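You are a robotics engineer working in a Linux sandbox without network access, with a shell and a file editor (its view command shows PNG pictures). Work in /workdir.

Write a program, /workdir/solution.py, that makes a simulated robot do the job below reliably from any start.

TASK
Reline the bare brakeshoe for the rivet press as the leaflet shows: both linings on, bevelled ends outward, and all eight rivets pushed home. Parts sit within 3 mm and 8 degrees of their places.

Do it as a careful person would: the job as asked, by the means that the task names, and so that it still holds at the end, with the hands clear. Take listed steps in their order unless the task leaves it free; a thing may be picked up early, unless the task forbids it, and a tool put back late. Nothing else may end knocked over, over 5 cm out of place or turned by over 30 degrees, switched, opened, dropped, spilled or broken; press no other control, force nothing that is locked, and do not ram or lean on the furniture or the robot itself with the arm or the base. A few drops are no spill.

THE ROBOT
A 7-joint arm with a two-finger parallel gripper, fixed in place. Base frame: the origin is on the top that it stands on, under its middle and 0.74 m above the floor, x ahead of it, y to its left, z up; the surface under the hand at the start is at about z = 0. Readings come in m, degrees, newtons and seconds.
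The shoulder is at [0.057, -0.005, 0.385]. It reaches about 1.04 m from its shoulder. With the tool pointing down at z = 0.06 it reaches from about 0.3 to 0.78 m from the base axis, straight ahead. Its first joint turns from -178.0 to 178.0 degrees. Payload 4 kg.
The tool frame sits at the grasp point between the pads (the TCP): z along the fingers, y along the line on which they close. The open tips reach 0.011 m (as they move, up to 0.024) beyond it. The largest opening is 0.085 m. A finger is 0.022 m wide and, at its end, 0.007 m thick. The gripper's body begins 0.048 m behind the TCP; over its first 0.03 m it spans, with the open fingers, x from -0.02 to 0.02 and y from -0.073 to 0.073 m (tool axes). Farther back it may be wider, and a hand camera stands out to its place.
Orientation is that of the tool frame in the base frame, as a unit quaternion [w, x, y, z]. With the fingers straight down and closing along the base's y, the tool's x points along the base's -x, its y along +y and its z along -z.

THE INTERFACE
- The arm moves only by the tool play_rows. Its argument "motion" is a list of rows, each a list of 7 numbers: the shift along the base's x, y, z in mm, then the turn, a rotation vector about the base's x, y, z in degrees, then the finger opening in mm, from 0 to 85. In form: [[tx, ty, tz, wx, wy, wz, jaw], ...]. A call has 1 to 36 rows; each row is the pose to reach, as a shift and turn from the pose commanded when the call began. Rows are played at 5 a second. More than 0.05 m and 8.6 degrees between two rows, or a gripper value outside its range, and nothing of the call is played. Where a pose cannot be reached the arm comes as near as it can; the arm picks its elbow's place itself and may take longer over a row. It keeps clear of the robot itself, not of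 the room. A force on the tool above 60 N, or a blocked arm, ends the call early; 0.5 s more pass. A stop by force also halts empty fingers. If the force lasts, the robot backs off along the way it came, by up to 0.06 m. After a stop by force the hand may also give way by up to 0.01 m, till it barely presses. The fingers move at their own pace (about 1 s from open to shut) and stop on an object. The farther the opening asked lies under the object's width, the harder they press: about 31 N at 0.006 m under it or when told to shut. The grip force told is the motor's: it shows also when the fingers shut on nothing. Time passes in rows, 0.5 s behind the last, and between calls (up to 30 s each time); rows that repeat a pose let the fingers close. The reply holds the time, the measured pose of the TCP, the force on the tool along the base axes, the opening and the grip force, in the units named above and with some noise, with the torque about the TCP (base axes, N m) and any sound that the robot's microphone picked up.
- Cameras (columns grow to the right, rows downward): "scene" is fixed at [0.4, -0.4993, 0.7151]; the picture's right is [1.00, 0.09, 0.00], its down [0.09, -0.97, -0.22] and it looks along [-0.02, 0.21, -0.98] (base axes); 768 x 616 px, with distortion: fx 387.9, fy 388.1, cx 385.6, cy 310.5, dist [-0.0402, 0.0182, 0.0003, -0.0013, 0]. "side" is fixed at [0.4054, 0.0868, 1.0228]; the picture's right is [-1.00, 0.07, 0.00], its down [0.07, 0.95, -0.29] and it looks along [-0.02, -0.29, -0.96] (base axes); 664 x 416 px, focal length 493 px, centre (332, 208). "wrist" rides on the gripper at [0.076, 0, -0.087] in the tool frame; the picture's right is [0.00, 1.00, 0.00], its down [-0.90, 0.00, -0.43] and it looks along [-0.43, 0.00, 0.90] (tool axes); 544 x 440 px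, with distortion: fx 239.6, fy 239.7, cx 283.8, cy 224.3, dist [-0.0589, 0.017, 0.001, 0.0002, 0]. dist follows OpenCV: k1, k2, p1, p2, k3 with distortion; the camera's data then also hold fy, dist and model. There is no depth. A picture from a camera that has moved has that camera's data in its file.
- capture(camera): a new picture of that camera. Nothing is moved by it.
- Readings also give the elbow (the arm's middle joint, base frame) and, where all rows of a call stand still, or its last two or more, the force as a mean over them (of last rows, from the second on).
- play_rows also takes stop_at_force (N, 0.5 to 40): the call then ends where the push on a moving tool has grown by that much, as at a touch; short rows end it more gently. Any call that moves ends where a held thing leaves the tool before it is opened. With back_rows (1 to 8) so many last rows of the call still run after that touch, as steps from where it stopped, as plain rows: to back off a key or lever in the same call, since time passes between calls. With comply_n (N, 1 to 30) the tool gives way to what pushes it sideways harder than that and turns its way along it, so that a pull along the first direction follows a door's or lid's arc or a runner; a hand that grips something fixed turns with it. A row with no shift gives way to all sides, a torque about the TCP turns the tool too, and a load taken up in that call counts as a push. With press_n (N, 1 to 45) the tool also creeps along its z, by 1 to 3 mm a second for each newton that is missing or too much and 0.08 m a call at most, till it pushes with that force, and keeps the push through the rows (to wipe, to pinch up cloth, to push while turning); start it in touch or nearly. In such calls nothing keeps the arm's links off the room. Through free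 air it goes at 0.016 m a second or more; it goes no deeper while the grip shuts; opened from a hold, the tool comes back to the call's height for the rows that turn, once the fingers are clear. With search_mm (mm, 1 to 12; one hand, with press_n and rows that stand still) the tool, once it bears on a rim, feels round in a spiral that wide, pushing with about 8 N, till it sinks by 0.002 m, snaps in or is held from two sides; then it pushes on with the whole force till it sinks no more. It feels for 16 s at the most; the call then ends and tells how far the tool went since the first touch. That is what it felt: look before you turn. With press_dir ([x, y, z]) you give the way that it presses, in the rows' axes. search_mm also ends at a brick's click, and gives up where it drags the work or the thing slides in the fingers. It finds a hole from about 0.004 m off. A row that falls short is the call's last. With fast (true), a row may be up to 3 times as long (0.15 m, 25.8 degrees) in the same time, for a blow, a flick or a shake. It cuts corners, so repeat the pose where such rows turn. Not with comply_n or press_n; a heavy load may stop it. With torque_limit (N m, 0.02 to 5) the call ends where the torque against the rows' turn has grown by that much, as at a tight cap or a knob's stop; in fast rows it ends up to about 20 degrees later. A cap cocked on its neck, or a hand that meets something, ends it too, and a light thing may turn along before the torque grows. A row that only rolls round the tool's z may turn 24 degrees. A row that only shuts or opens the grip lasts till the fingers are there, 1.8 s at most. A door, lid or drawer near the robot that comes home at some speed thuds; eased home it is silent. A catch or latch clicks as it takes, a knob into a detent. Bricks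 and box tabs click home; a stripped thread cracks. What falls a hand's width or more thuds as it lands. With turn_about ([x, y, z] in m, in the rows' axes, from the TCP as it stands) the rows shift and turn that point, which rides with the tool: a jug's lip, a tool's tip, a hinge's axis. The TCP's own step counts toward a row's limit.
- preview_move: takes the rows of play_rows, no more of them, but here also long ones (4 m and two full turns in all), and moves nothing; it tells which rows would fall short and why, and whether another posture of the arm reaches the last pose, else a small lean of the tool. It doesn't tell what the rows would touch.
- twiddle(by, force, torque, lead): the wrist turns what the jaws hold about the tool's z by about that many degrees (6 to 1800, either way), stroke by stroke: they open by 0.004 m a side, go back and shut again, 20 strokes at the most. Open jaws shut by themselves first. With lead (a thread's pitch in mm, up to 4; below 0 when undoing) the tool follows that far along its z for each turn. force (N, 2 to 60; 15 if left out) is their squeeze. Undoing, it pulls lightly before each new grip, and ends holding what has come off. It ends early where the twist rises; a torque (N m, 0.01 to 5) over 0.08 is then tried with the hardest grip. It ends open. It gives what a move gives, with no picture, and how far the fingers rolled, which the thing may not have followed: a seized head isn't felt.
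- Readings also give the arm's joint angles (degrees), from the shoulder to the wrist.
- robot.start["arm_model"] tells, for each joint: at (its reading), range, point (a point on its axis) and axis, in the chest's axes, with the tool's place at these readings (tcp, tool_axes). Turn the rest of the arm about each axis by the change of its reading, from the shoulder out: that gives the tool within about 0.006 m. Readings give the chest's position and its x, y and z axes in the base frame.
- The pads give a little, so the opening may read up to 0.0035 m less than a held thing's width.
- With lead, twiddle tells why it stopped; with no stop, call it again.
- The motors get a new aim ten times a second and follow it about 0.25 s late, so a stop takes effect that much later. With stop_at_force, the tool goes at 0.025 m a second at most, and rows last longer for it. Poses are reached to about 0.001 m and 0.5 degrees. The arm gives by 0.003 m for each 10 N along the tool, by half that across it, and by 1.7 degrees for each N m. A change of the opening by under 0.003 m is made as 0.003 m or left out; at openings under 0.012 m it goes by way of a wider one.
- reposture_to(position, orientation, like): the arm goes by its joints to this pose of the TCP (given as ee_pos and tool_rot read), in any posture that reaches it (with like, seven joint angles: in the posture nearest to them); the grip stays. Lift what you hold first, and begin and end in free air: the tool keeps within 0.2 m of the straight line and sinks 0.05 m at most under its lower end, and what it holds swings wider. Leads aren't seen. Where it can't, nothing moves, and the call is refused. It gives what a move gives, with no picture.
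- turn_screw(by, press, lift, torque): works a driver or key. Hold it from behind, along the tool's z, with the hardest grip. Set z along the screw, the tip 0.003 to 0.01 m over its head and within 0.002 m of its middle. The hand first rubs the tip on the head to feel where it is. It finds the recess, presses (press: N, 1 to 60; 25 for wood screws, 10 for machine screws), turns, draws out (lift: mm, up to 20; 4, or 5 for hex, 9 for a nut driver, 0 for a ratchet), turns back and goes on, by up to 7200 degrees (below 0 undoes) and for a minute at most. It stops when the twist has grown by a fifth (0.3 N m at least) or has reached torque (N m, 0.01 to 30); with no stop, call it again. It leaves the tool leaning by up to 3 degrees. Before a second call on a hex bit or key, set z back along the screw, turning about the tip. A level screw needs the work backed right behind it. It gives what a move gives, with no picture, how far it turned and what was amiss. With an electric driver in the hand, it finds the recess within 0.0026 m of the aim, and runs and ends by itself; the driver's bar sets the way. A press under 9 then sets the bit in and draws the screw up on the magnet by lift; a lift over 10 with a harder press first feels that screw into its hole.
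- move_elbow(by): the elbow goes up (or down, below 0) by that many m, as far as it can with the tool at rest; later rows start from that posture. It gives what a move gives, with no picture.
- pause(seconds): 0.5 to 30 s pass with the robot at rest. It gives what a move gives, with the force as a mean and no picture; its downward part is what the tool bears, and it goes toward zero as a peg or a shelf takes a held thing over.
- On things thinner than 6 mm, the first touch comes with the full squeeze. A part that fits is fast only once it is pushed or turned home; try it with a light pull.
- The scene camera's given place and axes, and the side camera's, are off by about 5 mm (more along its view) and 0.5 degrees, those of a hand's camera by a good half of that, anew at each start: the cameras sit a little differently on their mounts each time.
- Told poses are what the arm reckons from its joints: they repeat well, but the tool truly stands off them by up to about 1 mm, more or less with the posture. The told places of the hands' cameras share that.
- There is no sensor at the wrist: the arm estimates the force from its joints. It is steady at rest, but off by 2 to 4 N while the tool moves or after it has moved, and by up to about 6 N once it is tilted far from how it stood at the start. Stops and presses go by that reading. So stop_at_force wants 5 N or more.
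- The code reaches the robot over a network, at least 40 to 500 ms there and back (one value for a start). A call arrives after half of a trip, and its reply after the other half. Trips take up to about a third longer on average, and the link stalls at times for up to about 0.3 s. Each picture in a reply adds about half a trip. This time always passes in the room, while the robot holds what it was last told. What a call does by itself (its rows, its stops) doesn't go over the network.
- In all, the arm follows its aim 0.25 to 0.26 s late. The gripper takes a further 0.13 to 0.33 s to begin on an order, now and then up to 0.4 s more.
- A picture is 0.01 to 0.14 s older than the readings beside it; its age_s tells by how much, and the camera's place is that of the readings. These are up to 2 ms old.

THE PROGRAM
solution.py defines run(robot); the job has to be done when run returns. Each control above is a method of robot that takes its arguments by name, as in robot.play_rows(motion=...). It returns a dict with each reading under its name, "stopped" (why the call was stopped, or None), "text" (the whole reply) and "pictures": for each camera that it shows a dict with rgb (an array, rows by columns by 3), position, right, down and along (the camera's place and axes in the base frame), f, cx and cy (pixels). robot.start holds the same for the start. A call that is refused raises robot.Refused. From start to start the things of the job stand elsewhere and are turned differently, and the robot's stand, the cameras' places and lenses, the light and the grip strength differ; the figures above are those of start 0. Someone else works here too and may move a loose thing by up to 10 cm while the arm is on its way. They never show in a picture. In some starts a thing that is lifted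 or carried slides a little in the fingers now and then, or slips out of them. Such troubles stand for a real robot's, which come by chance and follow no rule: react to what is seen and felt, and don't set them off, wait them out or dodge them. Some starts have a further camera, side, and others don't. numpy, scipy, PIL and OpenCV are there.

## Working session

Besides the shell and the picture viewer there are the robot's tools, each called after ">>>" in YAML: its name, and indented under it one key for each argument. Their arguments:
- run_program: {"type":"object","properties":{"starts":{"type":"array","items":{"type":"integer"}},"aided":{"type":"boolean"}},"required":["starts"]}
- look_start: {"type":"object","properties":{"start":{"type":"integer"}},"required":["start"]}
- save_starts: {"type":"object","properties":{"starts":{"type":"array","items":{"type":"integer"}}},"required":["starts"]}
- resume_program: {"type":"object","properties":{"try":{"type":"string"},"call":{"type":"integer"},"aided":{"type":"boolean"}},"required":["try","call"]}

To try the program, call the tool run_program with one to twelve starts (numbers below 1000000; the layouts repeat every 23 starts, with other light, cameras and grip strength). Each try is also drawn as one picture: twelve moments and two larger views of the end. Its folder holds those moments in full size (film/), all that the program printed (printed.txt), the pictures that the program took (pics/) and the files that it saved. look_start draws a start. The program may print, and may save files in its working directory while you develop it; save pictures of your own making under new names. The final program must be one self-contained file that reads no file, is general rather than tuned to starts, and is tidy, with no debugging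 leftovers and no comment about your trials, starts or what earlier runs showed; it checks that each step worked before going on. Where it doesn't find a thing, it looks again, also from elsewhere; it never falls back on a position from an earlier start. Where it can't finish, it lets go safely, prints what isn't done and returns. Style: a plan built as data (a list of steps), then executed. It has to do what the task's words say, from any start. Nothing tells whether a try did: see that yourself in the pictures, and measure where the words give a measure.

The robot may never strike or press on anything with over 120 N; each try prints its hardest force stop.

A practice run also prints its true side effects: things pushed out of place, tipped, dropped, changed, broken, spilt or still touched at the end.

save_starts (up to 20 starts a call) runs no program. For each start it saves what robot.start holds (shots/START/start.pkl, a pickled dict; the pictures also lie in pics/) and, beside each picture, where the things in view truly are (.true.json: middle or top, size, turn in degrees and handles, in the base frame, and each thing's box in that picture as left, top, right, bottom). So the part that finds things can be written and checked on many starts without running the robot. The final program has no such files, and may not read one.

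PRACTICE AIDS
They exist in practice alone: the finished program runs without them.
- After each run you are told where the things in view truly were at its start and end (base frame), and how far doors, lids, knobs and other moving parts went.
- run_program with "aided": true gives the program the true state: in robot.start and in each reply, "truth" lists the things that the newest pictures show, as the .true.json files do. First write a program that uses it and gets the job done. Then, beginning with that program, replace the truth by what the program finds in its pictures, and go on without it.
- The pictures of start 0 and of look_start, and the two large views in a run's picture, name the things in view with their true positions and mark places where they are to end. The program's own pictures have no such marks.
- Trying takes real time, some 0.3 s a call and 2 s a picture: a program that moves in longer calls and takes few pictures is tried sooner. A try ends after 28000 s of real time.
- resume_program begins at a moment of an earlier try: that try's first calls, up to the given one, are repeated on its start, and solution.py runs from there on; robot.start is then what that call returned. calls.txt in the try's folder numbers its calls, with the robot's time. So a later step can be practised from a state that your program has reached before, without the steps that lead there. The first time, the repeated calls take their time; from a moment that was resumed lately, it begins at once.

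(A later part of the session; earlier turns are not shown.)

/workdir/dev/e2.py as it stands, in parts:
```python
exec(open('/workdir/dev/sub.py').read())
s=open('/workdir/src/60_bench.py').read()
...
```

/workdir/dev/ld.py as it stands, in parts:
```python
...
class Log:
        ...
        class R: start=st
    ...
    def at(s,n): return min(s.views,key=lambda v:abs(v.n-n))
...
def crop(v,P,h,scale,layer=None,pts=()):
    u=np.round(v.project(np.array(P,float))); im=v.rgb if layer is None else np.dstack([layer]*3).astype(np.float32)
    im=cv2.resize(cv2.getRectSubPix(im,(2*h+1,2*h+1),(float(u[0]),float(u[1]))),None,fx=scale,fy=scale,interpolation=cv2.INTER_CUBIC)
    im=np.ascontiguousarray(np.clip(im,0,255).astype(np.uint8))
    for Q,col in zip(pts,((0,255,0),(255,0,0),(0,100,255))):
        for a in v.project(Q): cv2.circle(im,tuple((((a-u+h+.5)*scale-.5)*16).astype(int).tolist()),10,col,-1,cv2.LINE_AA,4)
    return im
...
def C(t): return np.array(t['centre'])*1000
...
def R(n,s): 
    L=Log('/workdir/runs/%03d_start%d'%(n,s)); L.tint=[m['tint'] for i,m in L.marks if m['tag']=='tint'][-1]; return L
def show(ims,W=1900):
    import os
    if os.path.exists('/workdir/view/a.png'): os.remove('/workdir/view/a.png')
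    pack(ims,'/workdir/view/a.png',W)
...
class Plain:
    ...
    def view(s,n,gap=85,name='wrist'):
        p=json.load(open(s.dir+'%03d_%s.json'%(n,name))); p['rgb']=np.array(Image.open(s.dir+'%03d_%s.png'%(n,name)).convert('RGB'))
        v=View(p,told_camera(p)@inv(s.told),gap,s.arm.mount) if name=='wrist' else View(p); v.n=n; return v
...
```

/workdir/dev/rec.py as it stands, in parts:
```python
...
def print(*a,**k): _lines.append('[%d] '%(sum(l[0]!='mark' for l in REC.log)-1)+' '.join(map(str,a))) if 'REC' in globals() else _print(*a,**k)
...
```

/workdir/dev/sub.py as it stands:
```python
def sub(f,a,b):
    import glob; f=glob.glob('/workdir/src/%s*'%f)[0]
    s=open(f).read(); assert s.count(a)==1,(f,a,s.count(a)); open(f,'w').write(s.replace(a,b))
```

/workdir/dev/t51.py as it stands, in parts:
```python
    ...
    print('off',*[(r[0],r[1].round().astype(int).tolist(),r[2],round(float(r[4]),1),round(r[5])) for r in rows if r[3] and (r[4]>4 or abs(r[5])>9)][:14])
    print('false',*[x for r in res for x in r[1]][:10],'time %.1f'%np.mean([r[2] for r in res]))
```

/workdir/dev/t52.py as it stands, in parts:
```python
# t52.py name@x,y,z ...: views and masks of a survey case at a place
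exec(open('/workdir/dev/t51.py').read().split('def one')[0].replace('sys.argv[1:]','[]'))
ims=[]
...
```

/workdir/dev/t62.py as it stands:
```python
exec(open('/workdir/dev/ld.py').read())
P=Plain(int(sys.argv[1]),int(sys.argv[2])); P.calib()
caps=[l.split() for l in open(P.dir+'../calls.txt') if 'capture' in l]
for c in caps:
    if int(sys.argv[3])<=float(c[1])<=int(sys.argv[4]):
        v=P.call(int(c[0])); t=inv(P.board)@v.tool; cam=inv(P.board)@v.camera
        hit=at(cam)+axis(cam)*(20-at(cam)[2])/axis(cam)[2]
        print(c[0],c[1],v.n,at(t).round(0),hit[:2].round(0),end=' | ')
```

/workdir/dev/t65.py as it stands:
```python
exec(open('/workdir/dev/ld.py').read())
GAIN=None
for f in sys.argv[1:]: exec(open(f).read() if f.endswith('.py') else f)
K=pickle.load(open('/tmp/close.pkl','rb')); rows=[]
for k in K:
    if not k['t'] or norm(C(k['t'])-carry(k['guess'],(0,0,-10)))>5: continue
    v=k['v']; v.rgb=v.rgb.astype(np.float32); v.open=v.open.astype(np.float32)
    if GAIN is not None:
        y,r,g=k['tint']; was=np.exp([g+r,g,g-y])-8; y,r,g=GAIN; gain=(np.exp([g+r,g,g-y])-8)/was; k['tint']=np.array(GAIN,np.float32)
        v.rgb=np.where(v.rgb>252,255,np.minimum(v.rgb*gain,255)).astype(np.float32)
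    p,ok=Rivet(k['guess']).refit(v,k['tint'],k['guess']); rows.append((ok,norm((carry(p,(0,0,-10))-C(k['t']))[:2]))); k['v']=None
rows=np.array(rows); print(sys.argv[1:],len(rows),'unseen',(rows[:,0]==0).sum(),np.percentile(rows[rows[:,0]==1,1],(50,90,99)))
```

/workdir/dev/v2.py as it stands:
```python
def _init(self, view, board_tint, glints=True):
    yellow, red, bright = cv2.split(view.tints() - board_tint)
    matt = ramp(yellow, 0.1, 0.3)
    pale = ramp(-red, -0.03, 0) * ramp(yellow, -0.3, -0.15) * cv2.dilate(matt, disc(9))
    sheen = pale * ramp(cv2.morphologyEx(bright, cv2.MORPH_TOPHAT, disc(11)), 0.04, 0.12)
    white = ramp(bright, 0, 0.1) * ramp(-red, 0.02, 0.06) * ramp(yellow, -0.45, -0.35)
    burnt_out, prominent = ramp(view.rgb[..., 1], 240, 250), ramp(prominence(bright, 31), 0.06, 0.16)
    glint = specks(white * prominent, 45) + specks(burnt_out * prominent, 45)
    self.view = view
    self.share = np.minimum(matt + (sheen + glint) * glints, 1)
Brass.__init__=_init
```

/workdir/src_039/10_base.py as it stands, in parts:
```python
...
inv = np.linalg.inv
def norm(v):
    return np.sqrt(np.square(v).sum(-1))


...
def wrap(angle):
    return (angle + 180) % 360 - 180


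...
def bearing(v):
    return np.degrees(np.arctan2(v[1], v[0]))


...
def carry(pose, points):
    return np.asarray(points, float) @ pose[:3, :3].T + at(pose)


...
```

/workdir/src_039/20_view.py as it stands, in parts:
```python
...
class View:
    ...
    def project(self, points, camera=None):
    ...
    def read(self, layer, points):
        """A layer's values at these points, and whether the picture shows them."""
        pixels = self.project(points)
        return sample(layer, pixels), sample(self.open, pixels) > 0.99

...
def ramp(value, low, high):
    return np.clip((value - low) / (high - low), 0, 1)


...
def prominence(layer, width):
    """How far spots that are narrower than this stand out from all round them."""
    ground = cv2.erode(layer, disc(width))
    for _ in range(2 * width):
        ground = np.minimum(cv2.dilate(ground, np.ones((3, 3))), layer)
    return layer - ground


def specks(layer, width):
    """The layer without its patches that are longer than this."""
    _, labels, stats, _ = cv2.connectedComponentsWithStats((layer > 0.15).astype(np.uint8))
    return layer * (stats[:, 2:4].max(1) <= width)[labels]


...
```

View /workdir/view/a.png

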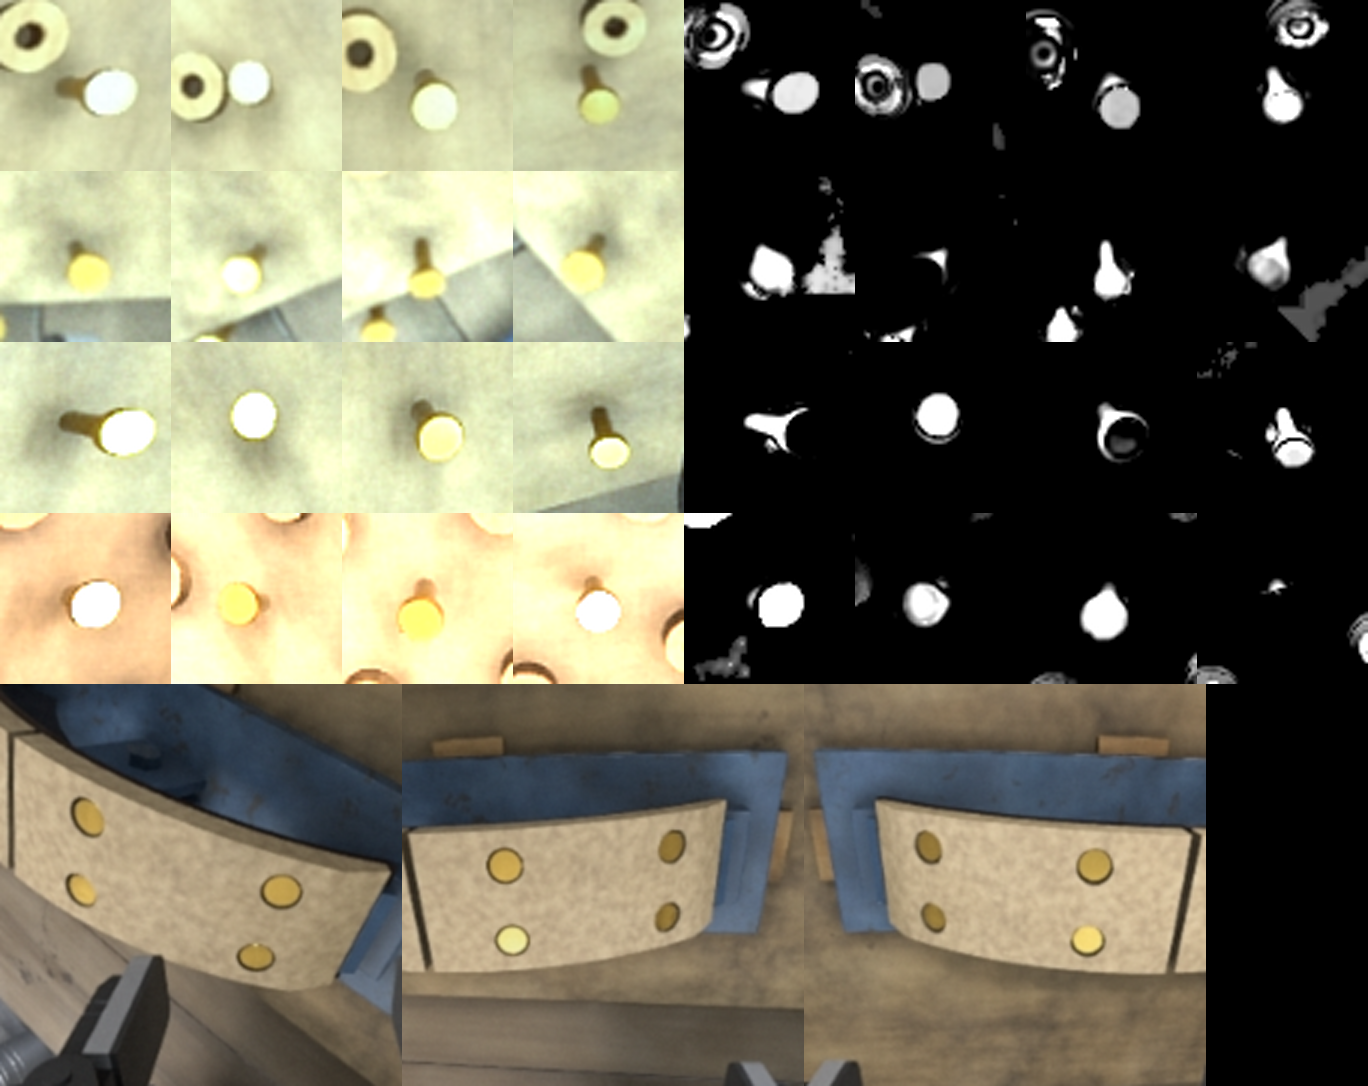

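```bash
cd /workdir && python - <<'E'
s=open('dev/v2.py').read()
s=s.replace("""    burnt_out, prominent = ramp(view.rgb[..., 1], 240, 250), ramp(prominence(bright, 31), 0.06, 0.16)
    glint = specks(white * prominent, 45) + specks(burnt_out * prominent, 45)""","""    burnt_out, rise = ramp(view.rgb[..., 1], 246, 252), prominence(bright, 31)
    glint = specks(white * ramp(rise, 0.06, 0.16), 45) + specks(burnt_out * ramp(rise, 0.04, 0.1), 45)""")
open('dev/v3.py','w').write(s)
s=open('dev/t51.py').read().replace("print('false',*","print('false',sum(len(r[1]) for r in res),*"); open('dev/t51.py','w').write(s)
E
for g in None "0.21,-0.02,5.32" "0.3,0.22,5.3" "0.1,0.05,5.35"; do for v in pass dev/v3.py; do echo "== $g $v"; OMP_NUM_THREADS=1 timeout 570 python dev/t51.py $v "GLOB='03[78]*'" "GAIN=($g)" 2>&1 | grep -E "^(standing|false)" | cut -c1-90; done; done > /tmp/o.txt; cat /tmp/o.txt
```

```text
== None pass
standing 183 missed 1 err [1.27 1.81 2.65] tilt [0.55 1.11 1.51] sup [0.7  0.82 0.94]
false 0 time 2.2
== None dev/v3.py
standing 183 missed 0 err [1.27 1.81 2.65] tilt [0.54 1.11 1.51] sup [0.7  0.82 0.94]
false 0 time 2.2
== 0.21,-0.02,5.32 pass
standing 183 missed 3 err [1.27 1.83 2.66] tilt [0.51 1.02 1.43] sup [0.5  0.69 0.93]
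false 5 ('114/7', array([420.,  -9.,  17.]), np.float64(0.45)) ('117/11', array([-190.,  2
== 0.21,-0.02,5.32 dev/v3.py
standing 183 missed 3 err [1.26 1.8  2.66] tilt [0.5  0.98 1.45] sup [0.59 0.77 0.94]
false 4 ('114/7', array([155.,   2.,  19.]), np.float64(0.59)) ('114/7', array([420.,  -9.
== 0.3,0.22,5.3 pass
standing 183 missed 3 err [1.27 1.8  2.65] tilt [0.53 0.96 1.41] sup [0.54 0.79 0.94]
false 10 ('112/11', array([-292.,   -6.,   16.]), np.float64(0.27)) ('113/11', array([-292
== 0.3,0.22,5.3 dev/v3.py
standing 183 missed 2 err [1.27 1.8  2.65] tilt [0.52 0.96 1.41] sup [0.58 0.81 0.94]
false 12 ('112/11', array([-292.,   -6.,   16.]), np.float64(0.27)) ('113/11', array([-292
== 0.1,0.05,5.35 pass
standing 183 missed 7 err [1.27 1.82 2.66] tilt [0.49 0.98 1.45] sup [0.43 0.72 0.94]
false 3 ('117/7', array([154.,   3.,  18.]), np.float64(0.45)) ('127/7', array([427.,  -9.
== 0.1,0.05,5.35 dev/v3.py
standing 183 missed 4 err [1.28 1.82 2.65] tilt [0.49 0.99 1.45] sup [0.5  0.75 0.95]
false 3 ('114/7', array([155.,   1.,  18.]), np.float64(0.49)) ('117/7', array([155.,   5.
```

```bash
cd /workdir && python - <<'E'
exec(open('dev/sub.py').read())
sub(40,'''        burnt_out, prominent = ramp(view.rgb[..., 1], 240, 250), ramp(prominence(bright, 31), 0.06, 0.16)
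        glint = specks(white * prominent, 45) + specks(burnt_out * prominent, 45)
''','''        burnt_out, rise = ramp(view.rgb[..., 1], 246, 252), prominence(bright, 31)
        glint = specks(white * ramp(rise, 0.06, 0.16), 45) + specks(burnt_out * ramp(rise, 0.04, 0.1), 45)
''')
E
export OMP_NUM_THREADS=1; python dev/t65.py & python dev/t65.py "GAIN=(0.21,-0.02,5.32)"; wait; timeout 480 python dev/t51.py | cut -c1-330; cat src/*.py > solution.py; awk 'length>120' solution.py; grep -nE "open\(|truth|pickle|TODO|start [0-9]" solution.py; cp -r src src_042
```

```text
[] 312 unseen 0 [0.55 1.32 2.05]
['GAIN=(0.21,-0.02,5.32)'] 312 unseen 4 [0.57 1.31 2.01]
standing 502 missed 2 err [0.92 1.58 2.64] tilt [0.57 1.02 1.57] sup [0.7  0.81 0.94]
other 187 missed 3 err [1.15 1.76 3.2 ] tilt [ 1.86  4.87 10.29] sup [0.52 0.79 0.96]
missed ('025_73/229', [369, 92, 12], 0) ('033_5059/480', [85, 40, 36], 0) ('033_5087/1187', [74, 20, 29], 81) ('033_5087/1223', [74, 20, 29], 81) ('033_5087/1248', [275, -200, 5], 81)
off ('024_58/45', [-371, 91, 5], 81, 1.3, 10) ('033_100/348', [148, 8, 28], 76, 3.2, 10) ('033_5021/279', [-156, 32, 22], 42, 2.8, 10) ('033_5021/317', [359, -3, 24], 0, 6.4, 23) ('033_5053/167', [-170, 13, 19], 64, 3.5, 11) ('033_5059/417', [85, 40, 36], 0, 6.1, 32) ('033_5059/449', [85, 40, 36], 0, 6.4, 34)
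false 1 ('033_5021/292', array([-143.,   28.,   30.]), np.float64(0.83)) time 1.6
```

>>> run_program:
  starts: [147,148,149,150,151,152,153,154,155,156,157,158]
  aided: false

```text
start 147: the program ran to its end; ended at 446 s after 279 calls; force stops 0; side effects: none; picture: runs/042_start147/film.png
truly, at the start (base frame, m): brake lining middle [0.157, 0.611, 0.021], turned -109.0 degrees; lining rivet middle [0.297, 0.611, 0.024], turned 17.0 degrees; lining rivet middle [0.381, 0.697, 0.012], turned -90.0 degrees; lining rivet middle [0.316, 0.671, 0.024], turned 19.0 degrees; lining rivet middle [0.429, 0.57, 0.024], turned -7.0 degrees; brake lining middle [0.23, 0.066, 0.023], turned -90.0 degrees; lining rivet middle [0.358, 0.022, 0.024], turned -66.0 degrees; lining rivet middle [0.327, -0.004, 0.024], turned -75.0 degrees; lining rivet middle [0.39, 0.063, 0.024], turned 17.0 degrees; lining rivet middle [0.424, 0.013, 0.024], turned -93.0 degrees; bare brakeshoe middle [0.265, 0.33, 0.054], turned -90.0 degrees; lining board middle [0.305, 0.33, 0.011], turned -90.0 degrees; lining leaflet middle [0.573, 0.353, 0.133], turned -92.0 degrees
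truly, at the end (base frame, m): brake lining middle [0.265, 0.393, 0.081], turned 90.0 degrees; lining rivet middle [0.28, 0.363, 0.088], turned -11.0 degrees; lining rivet middle [0.25, 0.42, 0.064], turned -84.0 degrees; lining rivet middle [0.28, 0.42, 0.064], turned -9.0 degrees; lining rivet middle [0.25, 0.363, 0.088], turned 13.0 degrees; brake lining middle [0.265, 0.267, 0.081], turned -90.0 degrees; lining rivet middle [0.28, 0.241, 0.064], turned -77.0 degrees; lining rivet middle [0.25, 0.298, 0.088], turned -55.0 degrees; lining rivet middle [0.25, 0.241, 0.064], turned 9.0 degrees; lining rivet middle [0.28, 0.297, 0.088], turned -124.0 degrees; bare brakeshoe middle [0.265, 0.33, 0.054], turned -90.0 degrees; lining board middle [0.305, 0.33, 0.011], turned -90.0 degrees; lining leaflet middle [0.573, 0.353, 0.133], turned -92.0 degrees
The shoe is relined.

start 148: the program ran to its end; ended at 1408 s after 700 calls; force stops 0; side effects: none; picture: runs/042_start148/film.png
truly, at the start (base frame, m): brake lining middle [0.235, 0.683, 0.022], turned -33.0 degrees; lining rivet middle [0.418, 0.591, 0.024], turned 111.0 degrees; lining rivet middle [0.417, 0.635, 0.024], turned 109.0 degrees; lining rivet middle [0.424, 0.689, 0.024], turned 71.0 degrees; lining rivet middle [0.413, 0.558, 0.024], turned -64.0 degrees; brake lining middle [0.21, 0.06, 0.023], turned 95.0 degrees; lining rivet middle [0.365, -0.04, 0.012], turned -55.0 degrees; lining rivet middle [0.436, 0.094, 0.024], turned 48.0 degrees; lining rivet middle [0.332, -0.036, 0.012], turned -60.0 degrees; lining rivet middle [0.275, 0.072, 0.024], turned 48.0 degrees; lining leaflet middle [0.56, 0.363, 0.133], turned -90.0 degrees; bare brakeshoe middle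 [0.265, 0.33, 0.054], turned -90.0 degrees; lining board middle [0.305, 0.33, 0.011], turned -90.0 degrees
truly, at the end (base frame, m): brake lining middle [0.36, 0.367, 0.024], turned 56.0 degrees; lining rivet middle [0.28, 0.363, 0.088], turned 102.0 degrees; lining rivet middle [0.25, 0.363, 0.088], turned 101.0 degrees; lining rivet middle [0.25, 0.42, 0.064], turned 51.0 degrees; lining rivet middle [0.28, 0.42, 0.064], turned -77.0 degrees; brake lining middle [0.264, 0.393, 0.081], turned 90.0 degrees; lining rivet middle [0.365, -0.04, 0.012], turned -55.0 degrees; lining rivet middle [0.436, 0.094, 0.024], turned 48.0 degrees; lining rivet middle [0.332, -0.036, 0.012], turned -60.0 degrees; lining rivet middle [0.275, 0.072, 0.024], turned 48.0 degrees; lining leaflet middle [0.56, 0.363, 0.133], turned -90.0 degrees; bare brakeshoe middle [0.265, 0.33, 0.054], turned -90.0 degrees; lining board middle [0.305, 0.33, 0.011], turned -90.0 degrees
lay lining left: stopped in row 6: the held thing left the tool; the commanded pose is now the measured one
lay lining right: no lining is within reach
lay lining right: no lining is within reach
lay lining right: the arm fell short
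lay lining right: the arm fell short
lay lining right: the arm fell short
lay lining right: the arm fell short
lay lining right: the arm fell short
lay lining right: the arm fell short
lay lining right: the arm fell short
lay lining right: the arm fell short
Not done: lay lining right, insert rivet 1 right, push rivet 1 right, insert rivet 2 right, push rivet 2 right, insert rivet 3 right, push rivet 3 right, insert rivet 4 right, push rivet 4 right, check side right, check side left

start 149: the program ran to its end; ended at 562 s after 320 calls; force stops 0; side effects: none; picture: runs/042_start149/film.png
truly, at the start (base frame, m): brake lining middle [0.557, 0.324, 0.017], turned 104.0 degrees; lining rivet middle [0.622, 0.165, 0.024], turned -55.0 degrees; lining rivet middle [0.701, 0.063, 0.012], turned 28.0 degrees; lining rivet middle [0.713, 0.161, 0.024], turned -78.0 degrees; lining rivet middle [0.66, 0.171, 0.024], turned -112.0 degrees; brake lining middle [0.173, -0.131, 0.023], turned -128.0 degrees; lining rivet middle [0.235, -0.28, 0.024], turned 176.0 degrees; lining rivet middle [0.347, -0.271, 0.024], turned -25.0 degrees; lining rivet middle [0.118, -0.244, 0.012], turned -26.0 degrees; lining rivet middle [0.273, -0.339, 0.024], turned -58.0 degrees; bare brakeshoe middle [0.385, 0.011, 0.054], turned -135.0 degrees; lining board middle [0.414, -0.018, 0.011], turned -135.0 degrees
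truly, at the end (base frame, m): brake lining middle [0.43, 0.055, 0.081], turned 45.0 degrees; lining rivet middle [0.419, 0.023, 0.088], turned -32.0 degrees; lining rivet middle [0.438, 0.085, 0.064], turned 83.0 degrees; lining rivet middle [0.46, 0.063, 0.064], turned -97.0 degrees; lining rivet middle [0.398, 0.044, 0.088], turned -92.0 degrees; brake lining middle [0.341, -0.034, 0.081], turned -135.0 degrees; lining rivet middle [0.373, -0.023, 0.088], turned -171.0 degrees; lining rivet middle [0.352, -0.002, 0.088], turned -19.0 degrees; lining rivet middle [0.333, -0.064, 0.064], turned 6.0 degrees; lining rivet middle [0.312, -0.042, 0.064], turned 32.0 degrees; bare brakeshoe middle [0.385, 0.011, 0.054], turned -135.0 degrees; lining board middle [0.414, -0.018, 0.011], turned -135.0 degrees
lay lining left: stopped in row 13: the held thing left the tool; the commanded pose is now the measured one
The shoe is relined.

start 150: the program ran to its end; ended at 721 s after 342 calls; force stops 0; side effects: none; picture: runs/042_start150/film.png
truly, at the start (base frame, m): brake lining middle [0.153, 0.561, 0.017], turned 117.0 degrees; lining rivet middle [0.379, 0.602, 0.024], turned 141.0 degrees; lining rivet middle [0.272, 0.603, 0.024], turned -152.0 degrees; lining rivet middle [0.357, 0.651, 0.005], turned 169.0 degrees; lining rivet middle [0.334, 0.603, 0.024], turned 145.0 degrees; brake lining middle [0.23, 0.016, 0.023], turned -90.0 degrees; lining rivet middle [0.405, 0.039, 0.024], turned -47.0 degrees; lining rivet middle [0.335, 0.021, 0.024], turned 158.0 degrees; lining rivet middle [0.404, -0.057, 0.024], turned 146.0 degrees; lining rivet middle [0.331, -0.07, 0.024], turned -178.0 degrees; bare brakeshoe middle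 [0.265, 0.28, 0.054], turned -90.0 degrees; lining board middle [0.305, 0.28, 0.011], turned -90.0 degrees
truly, at the end (base frame, m): brake lining middle [0.265, 0.343, 0.081], turned 90.0 degrees; lining rivet middle [0.28, 0.313, 0.088], turned 125.0 degrees; lining rivet middle [0.25, 0.313, 0.088], turned -121.0 degrees; lining rivet middle [0.25, 0.37, 0.064], turned 51.0 degrees; lining rivet middle [0.28, 0.37, 0.064], turned 151.0 degrees; brake lining middle [0.265, 0.217, 0.081], turned -90.0 degrees; lining rivet middle [0.28, 0.248, 0.088], turned -56.0 degrees; lining rivet middle [0.25, 0.191, 0.064], turned -103.0 degrees; lining rivet middle [0.25, 0.248, 0.088], turned 150.0 degrees; lining rivet middle [0.28, 0.191, 0.064], turned -171.0 degrees; bare brakeshoe middle [0.265, 0.28, 0.054], turned -90.0 degrees; lining board middle [0.305, 0.28, 0.011], turned -90.0 degrees
The shoe is relined.

start 151: the program ran to its end; ended at 557 s after 331 calls; force stops 0; side effects: none; picture: runs/042_start151/film.png
truly, at the start (base frame, m): brake lining middle [0.515, 0.273, 0.017], turned -46.0 degrees; lining rivet middle [0.63, 0.228, 0.024], turned 23.0 degrees; lining rivet middle [0.652, 0.064, 0.024], turned 169.0 degrees; lining rivet middle [0.676, 0.088, 0.024], turned 165.0 degrees; lining rivet middle [0.658, 0.213, 0.024], turned -47.0 degrees; brake lining middle [0.188, -0.135, 0.023], turned 51.0 degrees; lining rivet middle [0.189, -0.274, 0.024], turned 157.0 degrees; lining rivet middle [0.216, -0.296, 0.024], turned -127.0 degrees; lining rivet middle [0.334, -0.286, 0.024], turned 91.0 degrees; lining rivet middle [0.255, -0.309, 0.024], turned -2.0 degrees; lining leaflet middle [0.594, -0.217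, 0.133], turned -134.0 degrees; lining board middle [0.414, -0.018, 0.011], turned -135.0 degrees; bare brakeshoe middle [0.385, 0.011, 0.054], turned -135.0 degrees
truly, at the end (base frame, m): brake lining middle [0.43, 0.055, 0.081], turned 45.0 degrees; lining rivet middle [0.438, 0.085, 0.064], turned 126.0 degrees; lining rivet middle [0.459, 0.063, 0.064], turned -148.0 degrees; lining rivet middle [0.419, 0.023, 0.088], turned 147.0 degrees; lining rivet middle [0.398, 0.044, 0.088], turned -34.0 degrees; brake lining middle [0.342, -0.034, 0.081], turned -135.0 degrees; lining rivet middle [0.333, -0.064, 0.065], turned 164.0 degrees; lining rivet middle [0.352, -0.002, 0.088], turned -98.0 degrees; lining rivet middle [0.373, -0.023, 0.088], turned 101.0 degrees; lining rivet middle [0.312, -0.042, 0.065], turned 106.0 degrees; lining leaflet middle [0.594, -0.217, 0.133], turned -134.0 degrees; lining board middle [0.414, -0.018, 0.011], turned -135.0 degrees; bare brakeshoe middle [0.385, 0.011, 0.054], turned -135.0 degrees
insert rivet 2 left: the rivet is not where it was
The shoe is relined.

start 152: the program ran to its end; ended at 538 s after 332 calls; force stops 0; side effects: none; picture: runs/042_start152/film.png
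truly, at the start (base frame, m): brake lining middle [0.144, 0.568, 0.017], turned 9.0 degrees; lining rivet middle [0.276, 0.676, 0.024], turned -119.0 degrees; lining rivet middle [0.435, 0.649, 0.024], turned 167.0 degrees; lining rivet middle [0.344, 0.677, 0.024], turned -139.0 degrees; lining rivet middle [0.389, 0.635, 0.024], turned -122.0 degrees; brake lining middle [0.23, 0.066, 0.023], turned -90.0 degrees; lining rivet middle [0.45, 0.07, 0.012], turned -78.0 degrees; lining rivet middle [0.417, 0.093, 0.024], turned -90.0 degrees; lining rivet middle [0.407, 0.017, 0.024], turned 89.0 degrees; lining rivet middle [0.349, 0.006, 0.024], turned -2.0 degrees; bare brakeshoe middle [0.265, 0.33, 0.054], turned -90.0 degrees; lining board middle [0.305, 0.33, 0.011], turned -90.0 degrees; lining leaflet middle [0.575, 0.223, 0.133], turned -89.0 degrees
truly, at the end (base frame, m): brake lining middle [0.264, 0.393, 0.081], turned 90.0 degrees; lining rivet middle [0.25, 0.363, 0.088], turned -124.0 degrees; lining rivet middle [0.25, 0.42, 0.064], turned 171.0 degrees; lining rivet middle [0.28, 0.363, 0.088], turned -169.0 degrees; lining rivet middle [0.28, 0.42, 0.064], turned -151.0 degrees; brake lining middle [0.265, 0.267, 0.081], turned -90.0 degrees; lining rivet middle [0.28, 0.24, 0.064], turned -130.0 degrees; lining rivet middle [0.28, 0.297, 0.088], turned -111.0 degrees; lining rivet middle [0.25, 0.297, 0.088], turned 120.0 degrees; lining rivet middle [0.25, 0.24, 0.064], turned -29.0 degrees; bare brakeshoe middle [0.265, 0.33, 0.054], turned -90.0 degrees; lining board middle [0.305, 0.33, 0.011], turned -90.0 degrees; lining leaflet middle [0.575, 0.223, 0.133], turned -89.0 degrees
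lay lining left: the lining does not lie on its holes
The shoe is relined.

start 153: the program ran to its end; ended at 431 s after 276 calls; force stops 0; side effects: none; picture: runs/042_start153/film.png
truly, at the start (base frame, m): brake lining middle [0.196, 0.502, 0.018], turned -167.0 degrees; lining rivet middle [0.388, 0.515, 0.024], turned -157.0 degrees; lining rivet middle [0.451, 0.575, 0.012], turned 121.0 degrees; lining rivet middle [0.406, 0.556, 0.024], turned -143.0 degrees; lining rivet middle [0.326, 0.536, 0.024], turned 106.0 degrees; brake lining middle [0.23, 0.016, 0.023], turned -90.0 degrees; lining rivet middle [0.379, 0.033, 0.024], turned 55.0 degrees; lining rivet middle [0.358, -0.041, 0.024], turned 59.0 degrees; lining rivet middle [0.365, -0.076, 0.024], turned -64.0 degrees; lining rivet middle [0.426, -0.013, 0.024], turned 165.0 degrees; bare brakeshoe middle [0.265, 0.28, 0.054], turned -90.0 degrees; lining board middle [0.305, 0.28, 0.011], turned -90.0 degrees
truly, at the end (base frame, m): brake lining middle [0.264, 0.343, 0.081], turned 90.0 degrees; lining rivet middle [0.28, 0.37, 0.064], turned -171.0 degrees; lining rivet middle [0.25, 0.37, 0.064], turned 151.0 degrees; lining rivet middle [0.25, 0.313, 0.088], turned -123.0 degrees; lining rivet middle [0.28, 0.313, 0.088], turned 78.0 degrees; brake lining middle [0.265, 0.217, 0.081], turned -90.0 degrees; lining rivet middle [0.25, 0.191, 0.064], turned 129.0 degrees; lining rivet middle [0.28, 0.191, 0.064], turned 51.0 degrees; lining rivet middle [0.25, 0.248, 0.088], turned -79.0 degrees; lining rivet middle [0.28, 0.247, 0.088], turned 169.0 degrees; bare brakeshoe middle [0.265, 0.28, 0.054], turned -90.0 degrees; lining board middle [0.305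, 0.28, 0.011], turned -90.0 degrees
The shoe is relined.

start 154: the program ran to its end; ended at 965 s after 569 calls; force stops 0; side effects: none; picture: runs/042_start154/film.png
truly, at the start (base frame, m): brake lining middle [0.133, 0.713, 0.017], turned 162.0 degrees; lining rivet middle [0.307, 0.693, 0.024], turned 127.0 degrees; lining rivet middle [0.4, 0.746, 0.012], turned 139.0 degrees; lining rivet middle [0.231, 0.711, 0.024], turned -113.0 degrees; lining rivet middle [0.233, 0.68, 0.024], turned -156.0 degrees; brake lining middle [0.18, 0.166, 0.023], turned -90.0 degrees; lining rivet middle [0.377, 0.104, 0.024], turned -155.0 degrees; lining rivet middle [0.306, 0.065, 0.012], turned -130.0 degrees; lining rivet middle [0.33, 0.168, 0.024], turned -104.0 degrees; lining rivet middle [0.269, 0.12, 0.024], turned 142.0 degrees; lining leaflet middle [0.53, 0.569, 0.133], turned -90.0 degrees; lining board middle [0.255, 0.43, 0.011], turned -90.0 degrees; bare brakeshoe middle [0.215, 0.43, 0.054], turned -90.0 degrees
truly, at the end (base frame, m): brake lining middle [0.215, 0.493, 0.081], turned 90.0 degrees; lining rivet middle [0.2, 0.463, 0.088], turned 125.0 degrees; lining rivet middle [0.2, 0.52, 0.064], turned 129.0 degrees; lining rivet middle [0.23, 0.463, 0.088], turned -99.0 degrees; lining rivet middle [0.23, 0.52, 0.064], turned -151.0 degrees; brake lining middle [0.215, 0.367, 0.081], turned -90.0 degrees; lining rivet middle [0.2, 0.34, 0.064], turned -171.0 degrees; lining rivet middle [0.23, 0.34, 0.064], turned -103.0 degrees; lining rivet middle [0.23, 0.397, 0.088], turned -150.0 degrees; lining rivet middle [0.2, 0.397, 0.088], turned 169.0 degrees; lining leaflet middle [0.53, 0.569, 0.133], turned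 -90.0 degrees; lining board middle [0.255, 0.43, 0.011], turned -90.0 degrees; bare brakeshoe middle [0.215, 0.43, 0.054], turned -90.0 degrees
lay lining left: stopped in row 11: the held thing left the tool; the commanded pose is now the measured one
lay lining left: the lining can't be placed as it is held
lay lining left: the lining can't be placed as it is held
lay lining left: stopped in row 7: the held thing left the tool; the commanded pose is now the measured one
lay lining right: the lining did not come up
The shoe is relined.

start 155: the program ran to its end; ended at 445 s after 272 calls; force stops 0; side effects: none; picture: runs/042_start155/film.png
truly, at the start (base frame, m): brake lining middle [0.192, 0.676, 0.017], turned 176.0 degrees; lining rivet middle [0.393, 0.714, 0.024], turned 23.0 degrees; lining rivet middle [0.416, 0.632, 0.024], turned -2.0 degrees; lining rivet middle [0.353, 0.717, 0.024], turned 42.0 degrees; lining rivet middle [0.315, 0.602, 0.024], turned -29.0 degrees; brake lining middle [0.23, 0.116, 0.023], turned -90.0 degrees; lining rivet middle [0.328, 0.065, 0.024], turned -149.0 degrees; lining rivet middle [0.391, 0.096, 0.024], turned -177.0 degrees; lining rivet middle [0.395, 0.156, 0.024], turned -90.0 degrees; lining rivet middle [0.451, 0.099, 0.012], turned -168.0 degrees; bare brakeshoe middle [0.265, 0.38, 0.054], turned -90.0 degrees
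truly, at the end (base frame, m): brake lining middle [0.265, 0.443, 0.081], turned 90.0 degrees; lining rivet middle [0.25, 0.47, 0.064], turned 9.0 degrees; lining rivet middle [0.25, 0.413, 0.088], turned -27.0 degrees; lining rivet middle [0.28, 0.413, 0.088], turned -11.0 degrees; lining rivet middle [0.28, 0.47, 0.064], turned -29.0 degrees; brake lining middle [0.265, 0.317, 0.081], turned -90.0 degrees; lining rivet middle [0.25, 0.291, 0.064], turned -173.0 degrees; lining rivet middle [0.25, 0.348, 0.088], turned -128.0 degrees; lining rivet middle [0.28, 0.347, 0.088], turned -57.0 degrees; lining rivet middle [0.28, 0.291, 0.064], turned 171.0 degrees; bare brakeshoe middle [0.265, 0.38, 0.054], turned -90.0 degrees
The shoe is relined.

start 156: the program ran to its end; ended at 845 s after 437 calls; force stops 0; side effects: none; picture: runs/042_start156/film.png
truly, at the start (base frame, m): brake lining middle [0.592, 0.298, 0.017], turned -115.0 degrees; lining rivet middle [0.69, 0.211, 0.024], turned 6.0 degrees; lining rivet middle [0.726, 0.162, 0.024], turned 119.0 degrees; lining rivet middle [0.743, 0.1, 0.012], turned -167.0 degrees; lining rivet middle [0.701, 0.078, 0.024], turned 98.0 degrees; brake lining middle [0.174, -0.151, 0.023], turned -135.0 degrees; lining rivet middle [0.121, -0.228, 0.024], turned 159.0 degrees; lining rivet middle [0.303, -0.232, 0.024], turned 62.0 degrees; lining rivet middle [0.188, -0.25, 0.024], turned -163.0 degrees; lining rivet middle [0.24, -0.339, 0.024], turned 35.0 degrees; lining leaflet middle [0.592, -0.221, 0.133], turned -134.0 degrees; lining board middle [0.414, -0.018, 0.011], turned -135.0 degrees; bare brakeshoe middle [0.385, 0.011, 0.054], turned -135.0 degrees
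truly, at the end (base frame, m): brake lining middle [0.342, -0.034, 0.081], turned -135.0 degrees; lining rivet middle [0.419, 0.023, 0.088], turned -13.0 degrees; lining rivet middle [0.459, 0.063, 0.064], turned 106.0 degrees; lining rivet middle [0.438, 0.085, 0.064], turned -148.0 degrees; lining rivet middle [0.398, 0.044, 0.088], turned 124.0 degrees; brake lining middle [0.43, 0.055, 0.081], turned 45.0 degrees; lining rivet middle [0.352, -0.002, 0.088], turned 169.0 degrees; lining rivet middle [0.333, -0.063, 0.065], turned 84.0 degrees; lining rivet middle [0.373, -0.023, 0.088], turned -169.0 degrees; lining rivet middle [0.312, -0.042, 0.065], turned 126.0 degrees; lining leaflet middle [0.592, -0.221, 0.133], turned -134.0 degrees; lining board middle [0.414, -0.018, 0.011], turned -135.0 degrees; bare brakeshoe middle [0.385, 0.011, 0.054], turned -135.0 degrees
lay lining left: the lining is not where it was
lay lining left: stopped in row 21: the held thing left the tool; the commanded pose is now the measured one
lay lining right: the lining can't be placed as it is held
The shoe is relined.

start 157: the program ran to its end; ended at 721 s after 333 calls; force stops 0; side effects: none; picture: runs/042_start157/film.png
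truly, at the start (base frame, m): brake lining middle [0.255, 0.614, 0.023], turned 37.0 degrees; lining rivet middle [0.296, 0.518, 0.024], turned 67.0 degrees; lining rivet middle [0.328, 0.522, 0.024], turned -5.0 degrees; lining rivet middle [0.458, 0.51, 0.005], turned -101.0 degrees; lining rivet middle [0.407, 0.627, 0.024], turned -179.0 degrees; brake lining middle [0.23, 0.016, 0.023], turned -90.0 degrees; lining rivet middle [0.396, -0.013, 0.024], turned -10.0 degrees; lining rivet middle [0.389, 0.043, 0.024], turned -22.0 degrees; lining rivet middle [0.346, 0.001, 0.024], turned 144.0 degrees; lining rivet middle [0.433, 0.001, 0.024], turned -158.0 degrees; bare brakeshoe middle [0.265, 0.28, 0.054], turned -90.0 degrees; lining board middle [0.305, 0.28, 0.011], turned -90.0 degrees; lining leaflet middle [0.58, 0.28, 0.133], turned -90.0 degrees
truly, at the end (base frame, m): brake lining middle [0.265, 0.343, 0.081], turned 90.0 degrees; lining rivet middle [0.28, 0.37, 0.064], turned 51.0 degrees; lining rivet middle [0.28, 0.313, 0.088], turned -33.0 degrees; lining rivet middle [0.25, 0.37, 0.064], turned 175.0 degrees; lining rivet middle [0.25, 0.313, 0.088], turned -169.0 degrees; brake lining middle [0.266, 0.217, 0.081], turned -90.0 degrees; lining rivet middle [0.25, 0.191, 0.064], turned 51.0 degrees; lining rivet middle [0.25, 0.248, 0.088], turned -33.0 degrees; lining rivet middle [0.28, 0.191, 0.064], turned -129.0 degrees; lining rivet middle [0.28, 0.248, 0.088], turned -147.0 degrees; bare brakeshoe middle [0.265, 0.28, 0.054], turned -90.0 degrees; lining board middle [0.305, 0.28, 0.011], turned -90.0 degrees; lining leaflet middle [0.58, 0.28, 0.133], turned -90.0 degrees
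The shoe is relined.

start 158: the program ran to its end; ended at 815 s after 419 calls; force stops 0; side effects: none; picture: runs/042_start158/film.png
truly, at the start (base frame, m): brake lining middle [0.164, 0.612, 0.017], turned -35.0 degrees; lining rivet middle [0.389, 0.676, 0.024], turned -128.0 degrees; lining rivet middle [0.28, 0.557, 0.024], turned -62.0 degrees; lining rivet middle [0.356, 0.654, 0.024], turned -147.0 degrees; lining rivet middle [0.322, 0.635, 0.024], turned 38.0 degrees; brake lining middle [0.23, 0.066, 0.023], turned -90.0 degrees; lining rivet middle [0.42, 0.084, 0.024], turned 4.0 degrees; lining rivet middle [0.278, 0.035, 0.024], turned -164.0 degrees; lining rivet middle [0.355, -0.042, 0.005], turned -7.0 degrees; lining rivet middle [0.444, 0.009, 0.024], turned 19.0 degrees
truly, at the end (base frame, m): brake lining middle [0.265, 0.393, 0.081], turned 90.0 degrees; lining rivet middle [0.28, 0.363, 0.088], turned -169.0 degrees; lining rivet middle [0.25, 0.363, 0.088], turned -34.0 degrees; lining rivet middle [0.28, 0.42, 0.064], turned -171.0 degrees; lining rivet middle [0.25, 0.42, 0.064], turned 50.0 degrees; brake lining middle [0.265, 0.267, 0.081], turned -90.0 degrees; lining rivet middle [0.25, 0.241, 0.064], turned -9.0 degrees; lining rivet middle [0.28, 0.241, 0.064], turned 9.0 degrees; lining rivet middle [0.25, 0.298, 0.088], turned -34.0 degrees; lining rivet middle [0.28, 0.298, 0.088], turned -18.0 degrees
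insert rivet 3 right: the rivet is not in the fingers as it should be
The shoe is relined.
```

View /workdir/runs/042_start148/film.png

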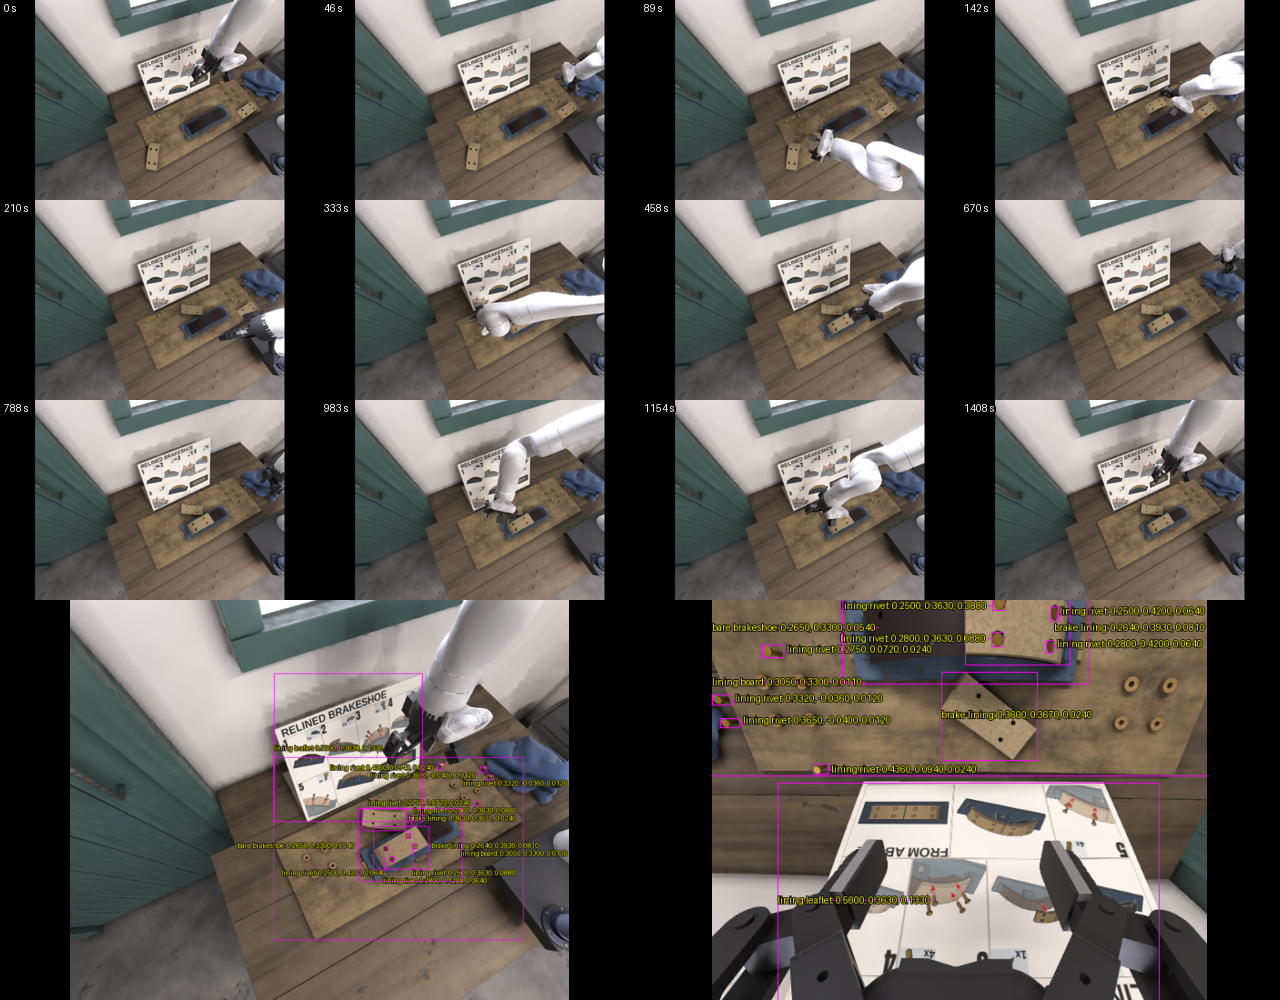

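>>> save_starts:
  starts: [148,154,156,152]

```text
shots/148: start.pkl, pics/000_scene.true.json, pics/000_wrist.true.json, pics/000_side.true.json
shots/154: start.pkl, pics/000_scene.true.json, pics/000_wrist.true.json, pics/000_side.true.json
shots/156: start.pkl, pics/000_scene.true.json, pics/000_wrist.true.json, pics/000_side.true.json
shots/152: start.pkl, pics/000_scene.true.json, pics/000_wrist.true.json, pics/000_side.true.json
```

```bash
cd /workdir; export OMP_NUM_THREADS=1; cat dev/ldrops.py dev/rec.py; cat > dev/t67.py <<'E'
# collects views of overturned linings
exec(open('/workdir/dev/ld.py').read())
import os
os.makedirs('/tmp/ov',exist_ok=True); ims=[]
for d in sorted(glob.glob('/workdir/runs/%s_*'%sys.argv[1])):
    L=R(int(sys.argv[1]),int(d.split('start')[1])); G={}
    for v in L.views:
        if not v.gap or v.gap<80: continue
        for t in v.truth:
            if t['name']=='brake lining' and t['tilt']>55: G.setdefault(tuple(np.round(C(t)/6)),(t,[]))[1].append(v)
    for t,V in G.values():
        V=V[:60]; print(L.name,V[0].n,len(V),carry(inv(L.board),C(t)).round(),t['tilt'],round(wrap(t['yaw']-bearing(L.board[:3,0]))))
        v=min(V,key=lambda v:norm(at(v.camera)-C(t))+norm(v.project(C(t))-(280,180))); ims.append(crop(v,C(t),110,1.4))
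        for v in V: v.rgb=v.rgb.astype(np.uint8); v.open=v.open.astype(np.uint8)
        pickle.dump(dict(t=t,V=V,board=L.board,tint=L.tint,name='%s/%d'%(L.name,V[0].n)),open('/tmp/ov/%s_%d.pkl'%(L.name,V[0].n),'wb'))
    del L,G
show(ims)
E
python dev/t67.py 035; python dev/t62.py 42 148 1090 1410; echo; awk '$2>1180 && $2<1290' runs/042_start148/calls.txt | awk '{printf "%s %s;", $1, $4}'
```

```text
# ---- development: let linings fall on their way
import random as _random
_rng=None; _left={LEFT:4,RIGHT:4}; _go=Arm.go; _job=[]; _fetch=Job.fetch; _plan=[None]
def fetch(s,kind,side,goal):
    global _rng
    _rng=_rng or _random.Random(int(abs(at(s.board)[0]*1000))); _job[:]=[s]; _plan[0]=None; s.failed.clear() if _left.pop('x',0) else None
    _fetch(s,kind,side,goal)
    if kind is Lining and _left[side]: _left[side]-=1; _plan[0]=0
Job.fetch=fetch
def go(s,poses):
    if _plan[0] is not None and _job[0].held:
        if _plan[0]==0 or at(inv(_job[0].board)@poses[-1])[1]**2<900:
            _plan[0]=None; k=_rng.randrange(len(poses)//4,len(poses)); _go(s,poses[:k]+[between(([s.aim]+poses)[k],poses[k],_rng.random())])
            s.grip(80); _left['x']=1; print('DROPPED 0',_job[0].on_board(s.tool)); raise Setback('test drop')
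        _plan[0]-=1
    _go(s,poses)
Arm.go=go
PLAN=[s for s in PLAN if s.bore is None]
SEARCH_AREAS=SEARCH_AREAS[:6]
_choose=Job.choose
def choose(s,*a):
    try: return _choose(s,*a)
    except Setback as e:
        if 'within reach' in str(e): raise RuntimeError(e)
        raise
Job.choose=choose

# ---- development recorder
import pickle as _pickle, traceback as _tb
np.set_printoptions(precision=1, suppress=True, linewidth=170)
class Recorder:
    def __init__(s, robot):
        s._r=robot; s.Refused=robot.Refused; s.start=robot.start; s.log=[('start',{},s._slim(robot.start))]; s.truth=robot.start.get('truth')
    def _slim(s,r):
        r=dict(r); r['pictures']={k:{**{a:b for a,b in v.items() if a!='rgb'},'png':cv2.imencode('.png',v['rgb'])[1]} for k,v in r.get('pictures',{}).items()}; return r
    def mark(s,tag,**kw): s.log.append(('mark',{'tag':tag,**kw},{}))
    def __getattr__(s,name):
        f=getattr(s._r,name)
        def call(**kw):
            r=f(**kw); s.log.append((name,kw,s._slim(r))); s.truth=r.get('truth') or s.truth
            if r.get('stopped') and 'as was asked' not in r['stopped'] or 'short' in r['text'] or 'sound' in r['text']: print('  !!',name,r.get('t'),str(r['stopped'])[:120],[l[:200] for l in r['text'].split('\n') if 'short' in l or 'sound' in l])
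            return r
        return call
_run=run
_print=print; _lines=[]
def print(*a,**k): _lines.append('[%d] '%(sum(l[0]!='mark' for l in REC.log)-1)+' '.join(map(str,a))) if 'REC' in globals() else _print(*a,**k)
def run(robot):
    global REC
    REC=Recorder(robot)
    try: _run(REC)
    except Exception: print(_tb.format_exc()); _print('CRASH',_tb.format_exc()[-300:])
    finally: open('notes.txt','w').write('\n'.join(_lines)+'\n'); _pickle.dump(REC.log,open('log.pkl','wb'))
035_start5001 176 44 [-47.  99.  23.] 180 157
035_start5012 147 44 [ -28. -119.   18.] 165 -179
035_start5025 160 53 [-42.  96.  23.] 180 171
035_start5038 64 18 [ -32. -132.   28.] 90 179
035_start5038 146 9 [ -32. -138.   28.] 90 178
035_start5038 186 60 [ -35. -142.   11.] 180 169
board [265.08 330.77  -0.01] -90.09480378086774 0.915057915057915
531 1092.5 588 [-296.  -10.  119.] [-313.   25.] | 534 1101.6 591 [-327. -210.  167.] [-340. -240.] | 537 1105.4 594 [-344.  -74.  156.] [-340.  -90.] | 540 1109.4 597 [-294. -108.  155.] [-377. -132.] | 543 1116.0 600 [-273. -166.  118.] [-289. -127.] | 547 1128.1 604 [-197.  -44.  167.] [-210.  -74.] | 550 1131.8 607 [-230.   96.  154.] [-224.   79.] | 553 1135.8 610 [-178.   85.  150.] [-244.   87.] | 557 1145.8 614 [-162.   96.  149.] [-198.  143.] | 561 1158.3 619 [-130. -132.  147.] [-142. -148.] | 564 1162.0 622 [-173.   -4.  141.] [-183.  -30.] | 567 1169.4 625 [-166. -106.  144.] [-229. -101.] | 571 1179.5 629 [-177.  -82.  155.] [-214.  -34.] | 575 1193.5 633 [ 13. -43. 167.] [ -1. -73.] | 579 1200.4 637 [-20.  97. 155.] [-14.  79.] | 582 1204.8 640 [ 24. 100. 154.] [-46.  98.] | 586 1214.9 644 [ 61.  89. 144.] [ 24. 135.] | 
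572 preview_move;573 play_rows;574 play_rows;575 capture;576 move_elbow;577 preview_move;578 play_rows;579 capture;580 preview_move;581 play_rows;582 capture;583 preview_move;584 play_rows;585 play_rows;586 capture;587 preview_move;588 play_rows;589 play_rows;590 move_elbow;591 play_rows;592 play_rows;593 pause;594 play_rows;595 move_elbow;596 play_rows;597 pause;598 move_elbow;599 play_rows;600 pause;601 move_elbow;602 play_rows;603 pause;604 move_elbow;605 play_rows;606 pause;607 play_rows;608 move_elbow;609 play_rows;610 pause;611 move_elbow;612 play_rows;613 pause;614 move_elbow;615 play_rows;616 pause;617 move_elbow;618 play_rows;619 pause;620 play_rows;621 move_elbow;622 play_rows;Traceback (most recent call last):
  File "/workdir/dev/t67.py", line 6, in <module>
    L=R(int(sys.argv[1]),int(d.split('start')[1])); G={}
  File "<string>", line 70, in R
IndexError: list index out of range
```

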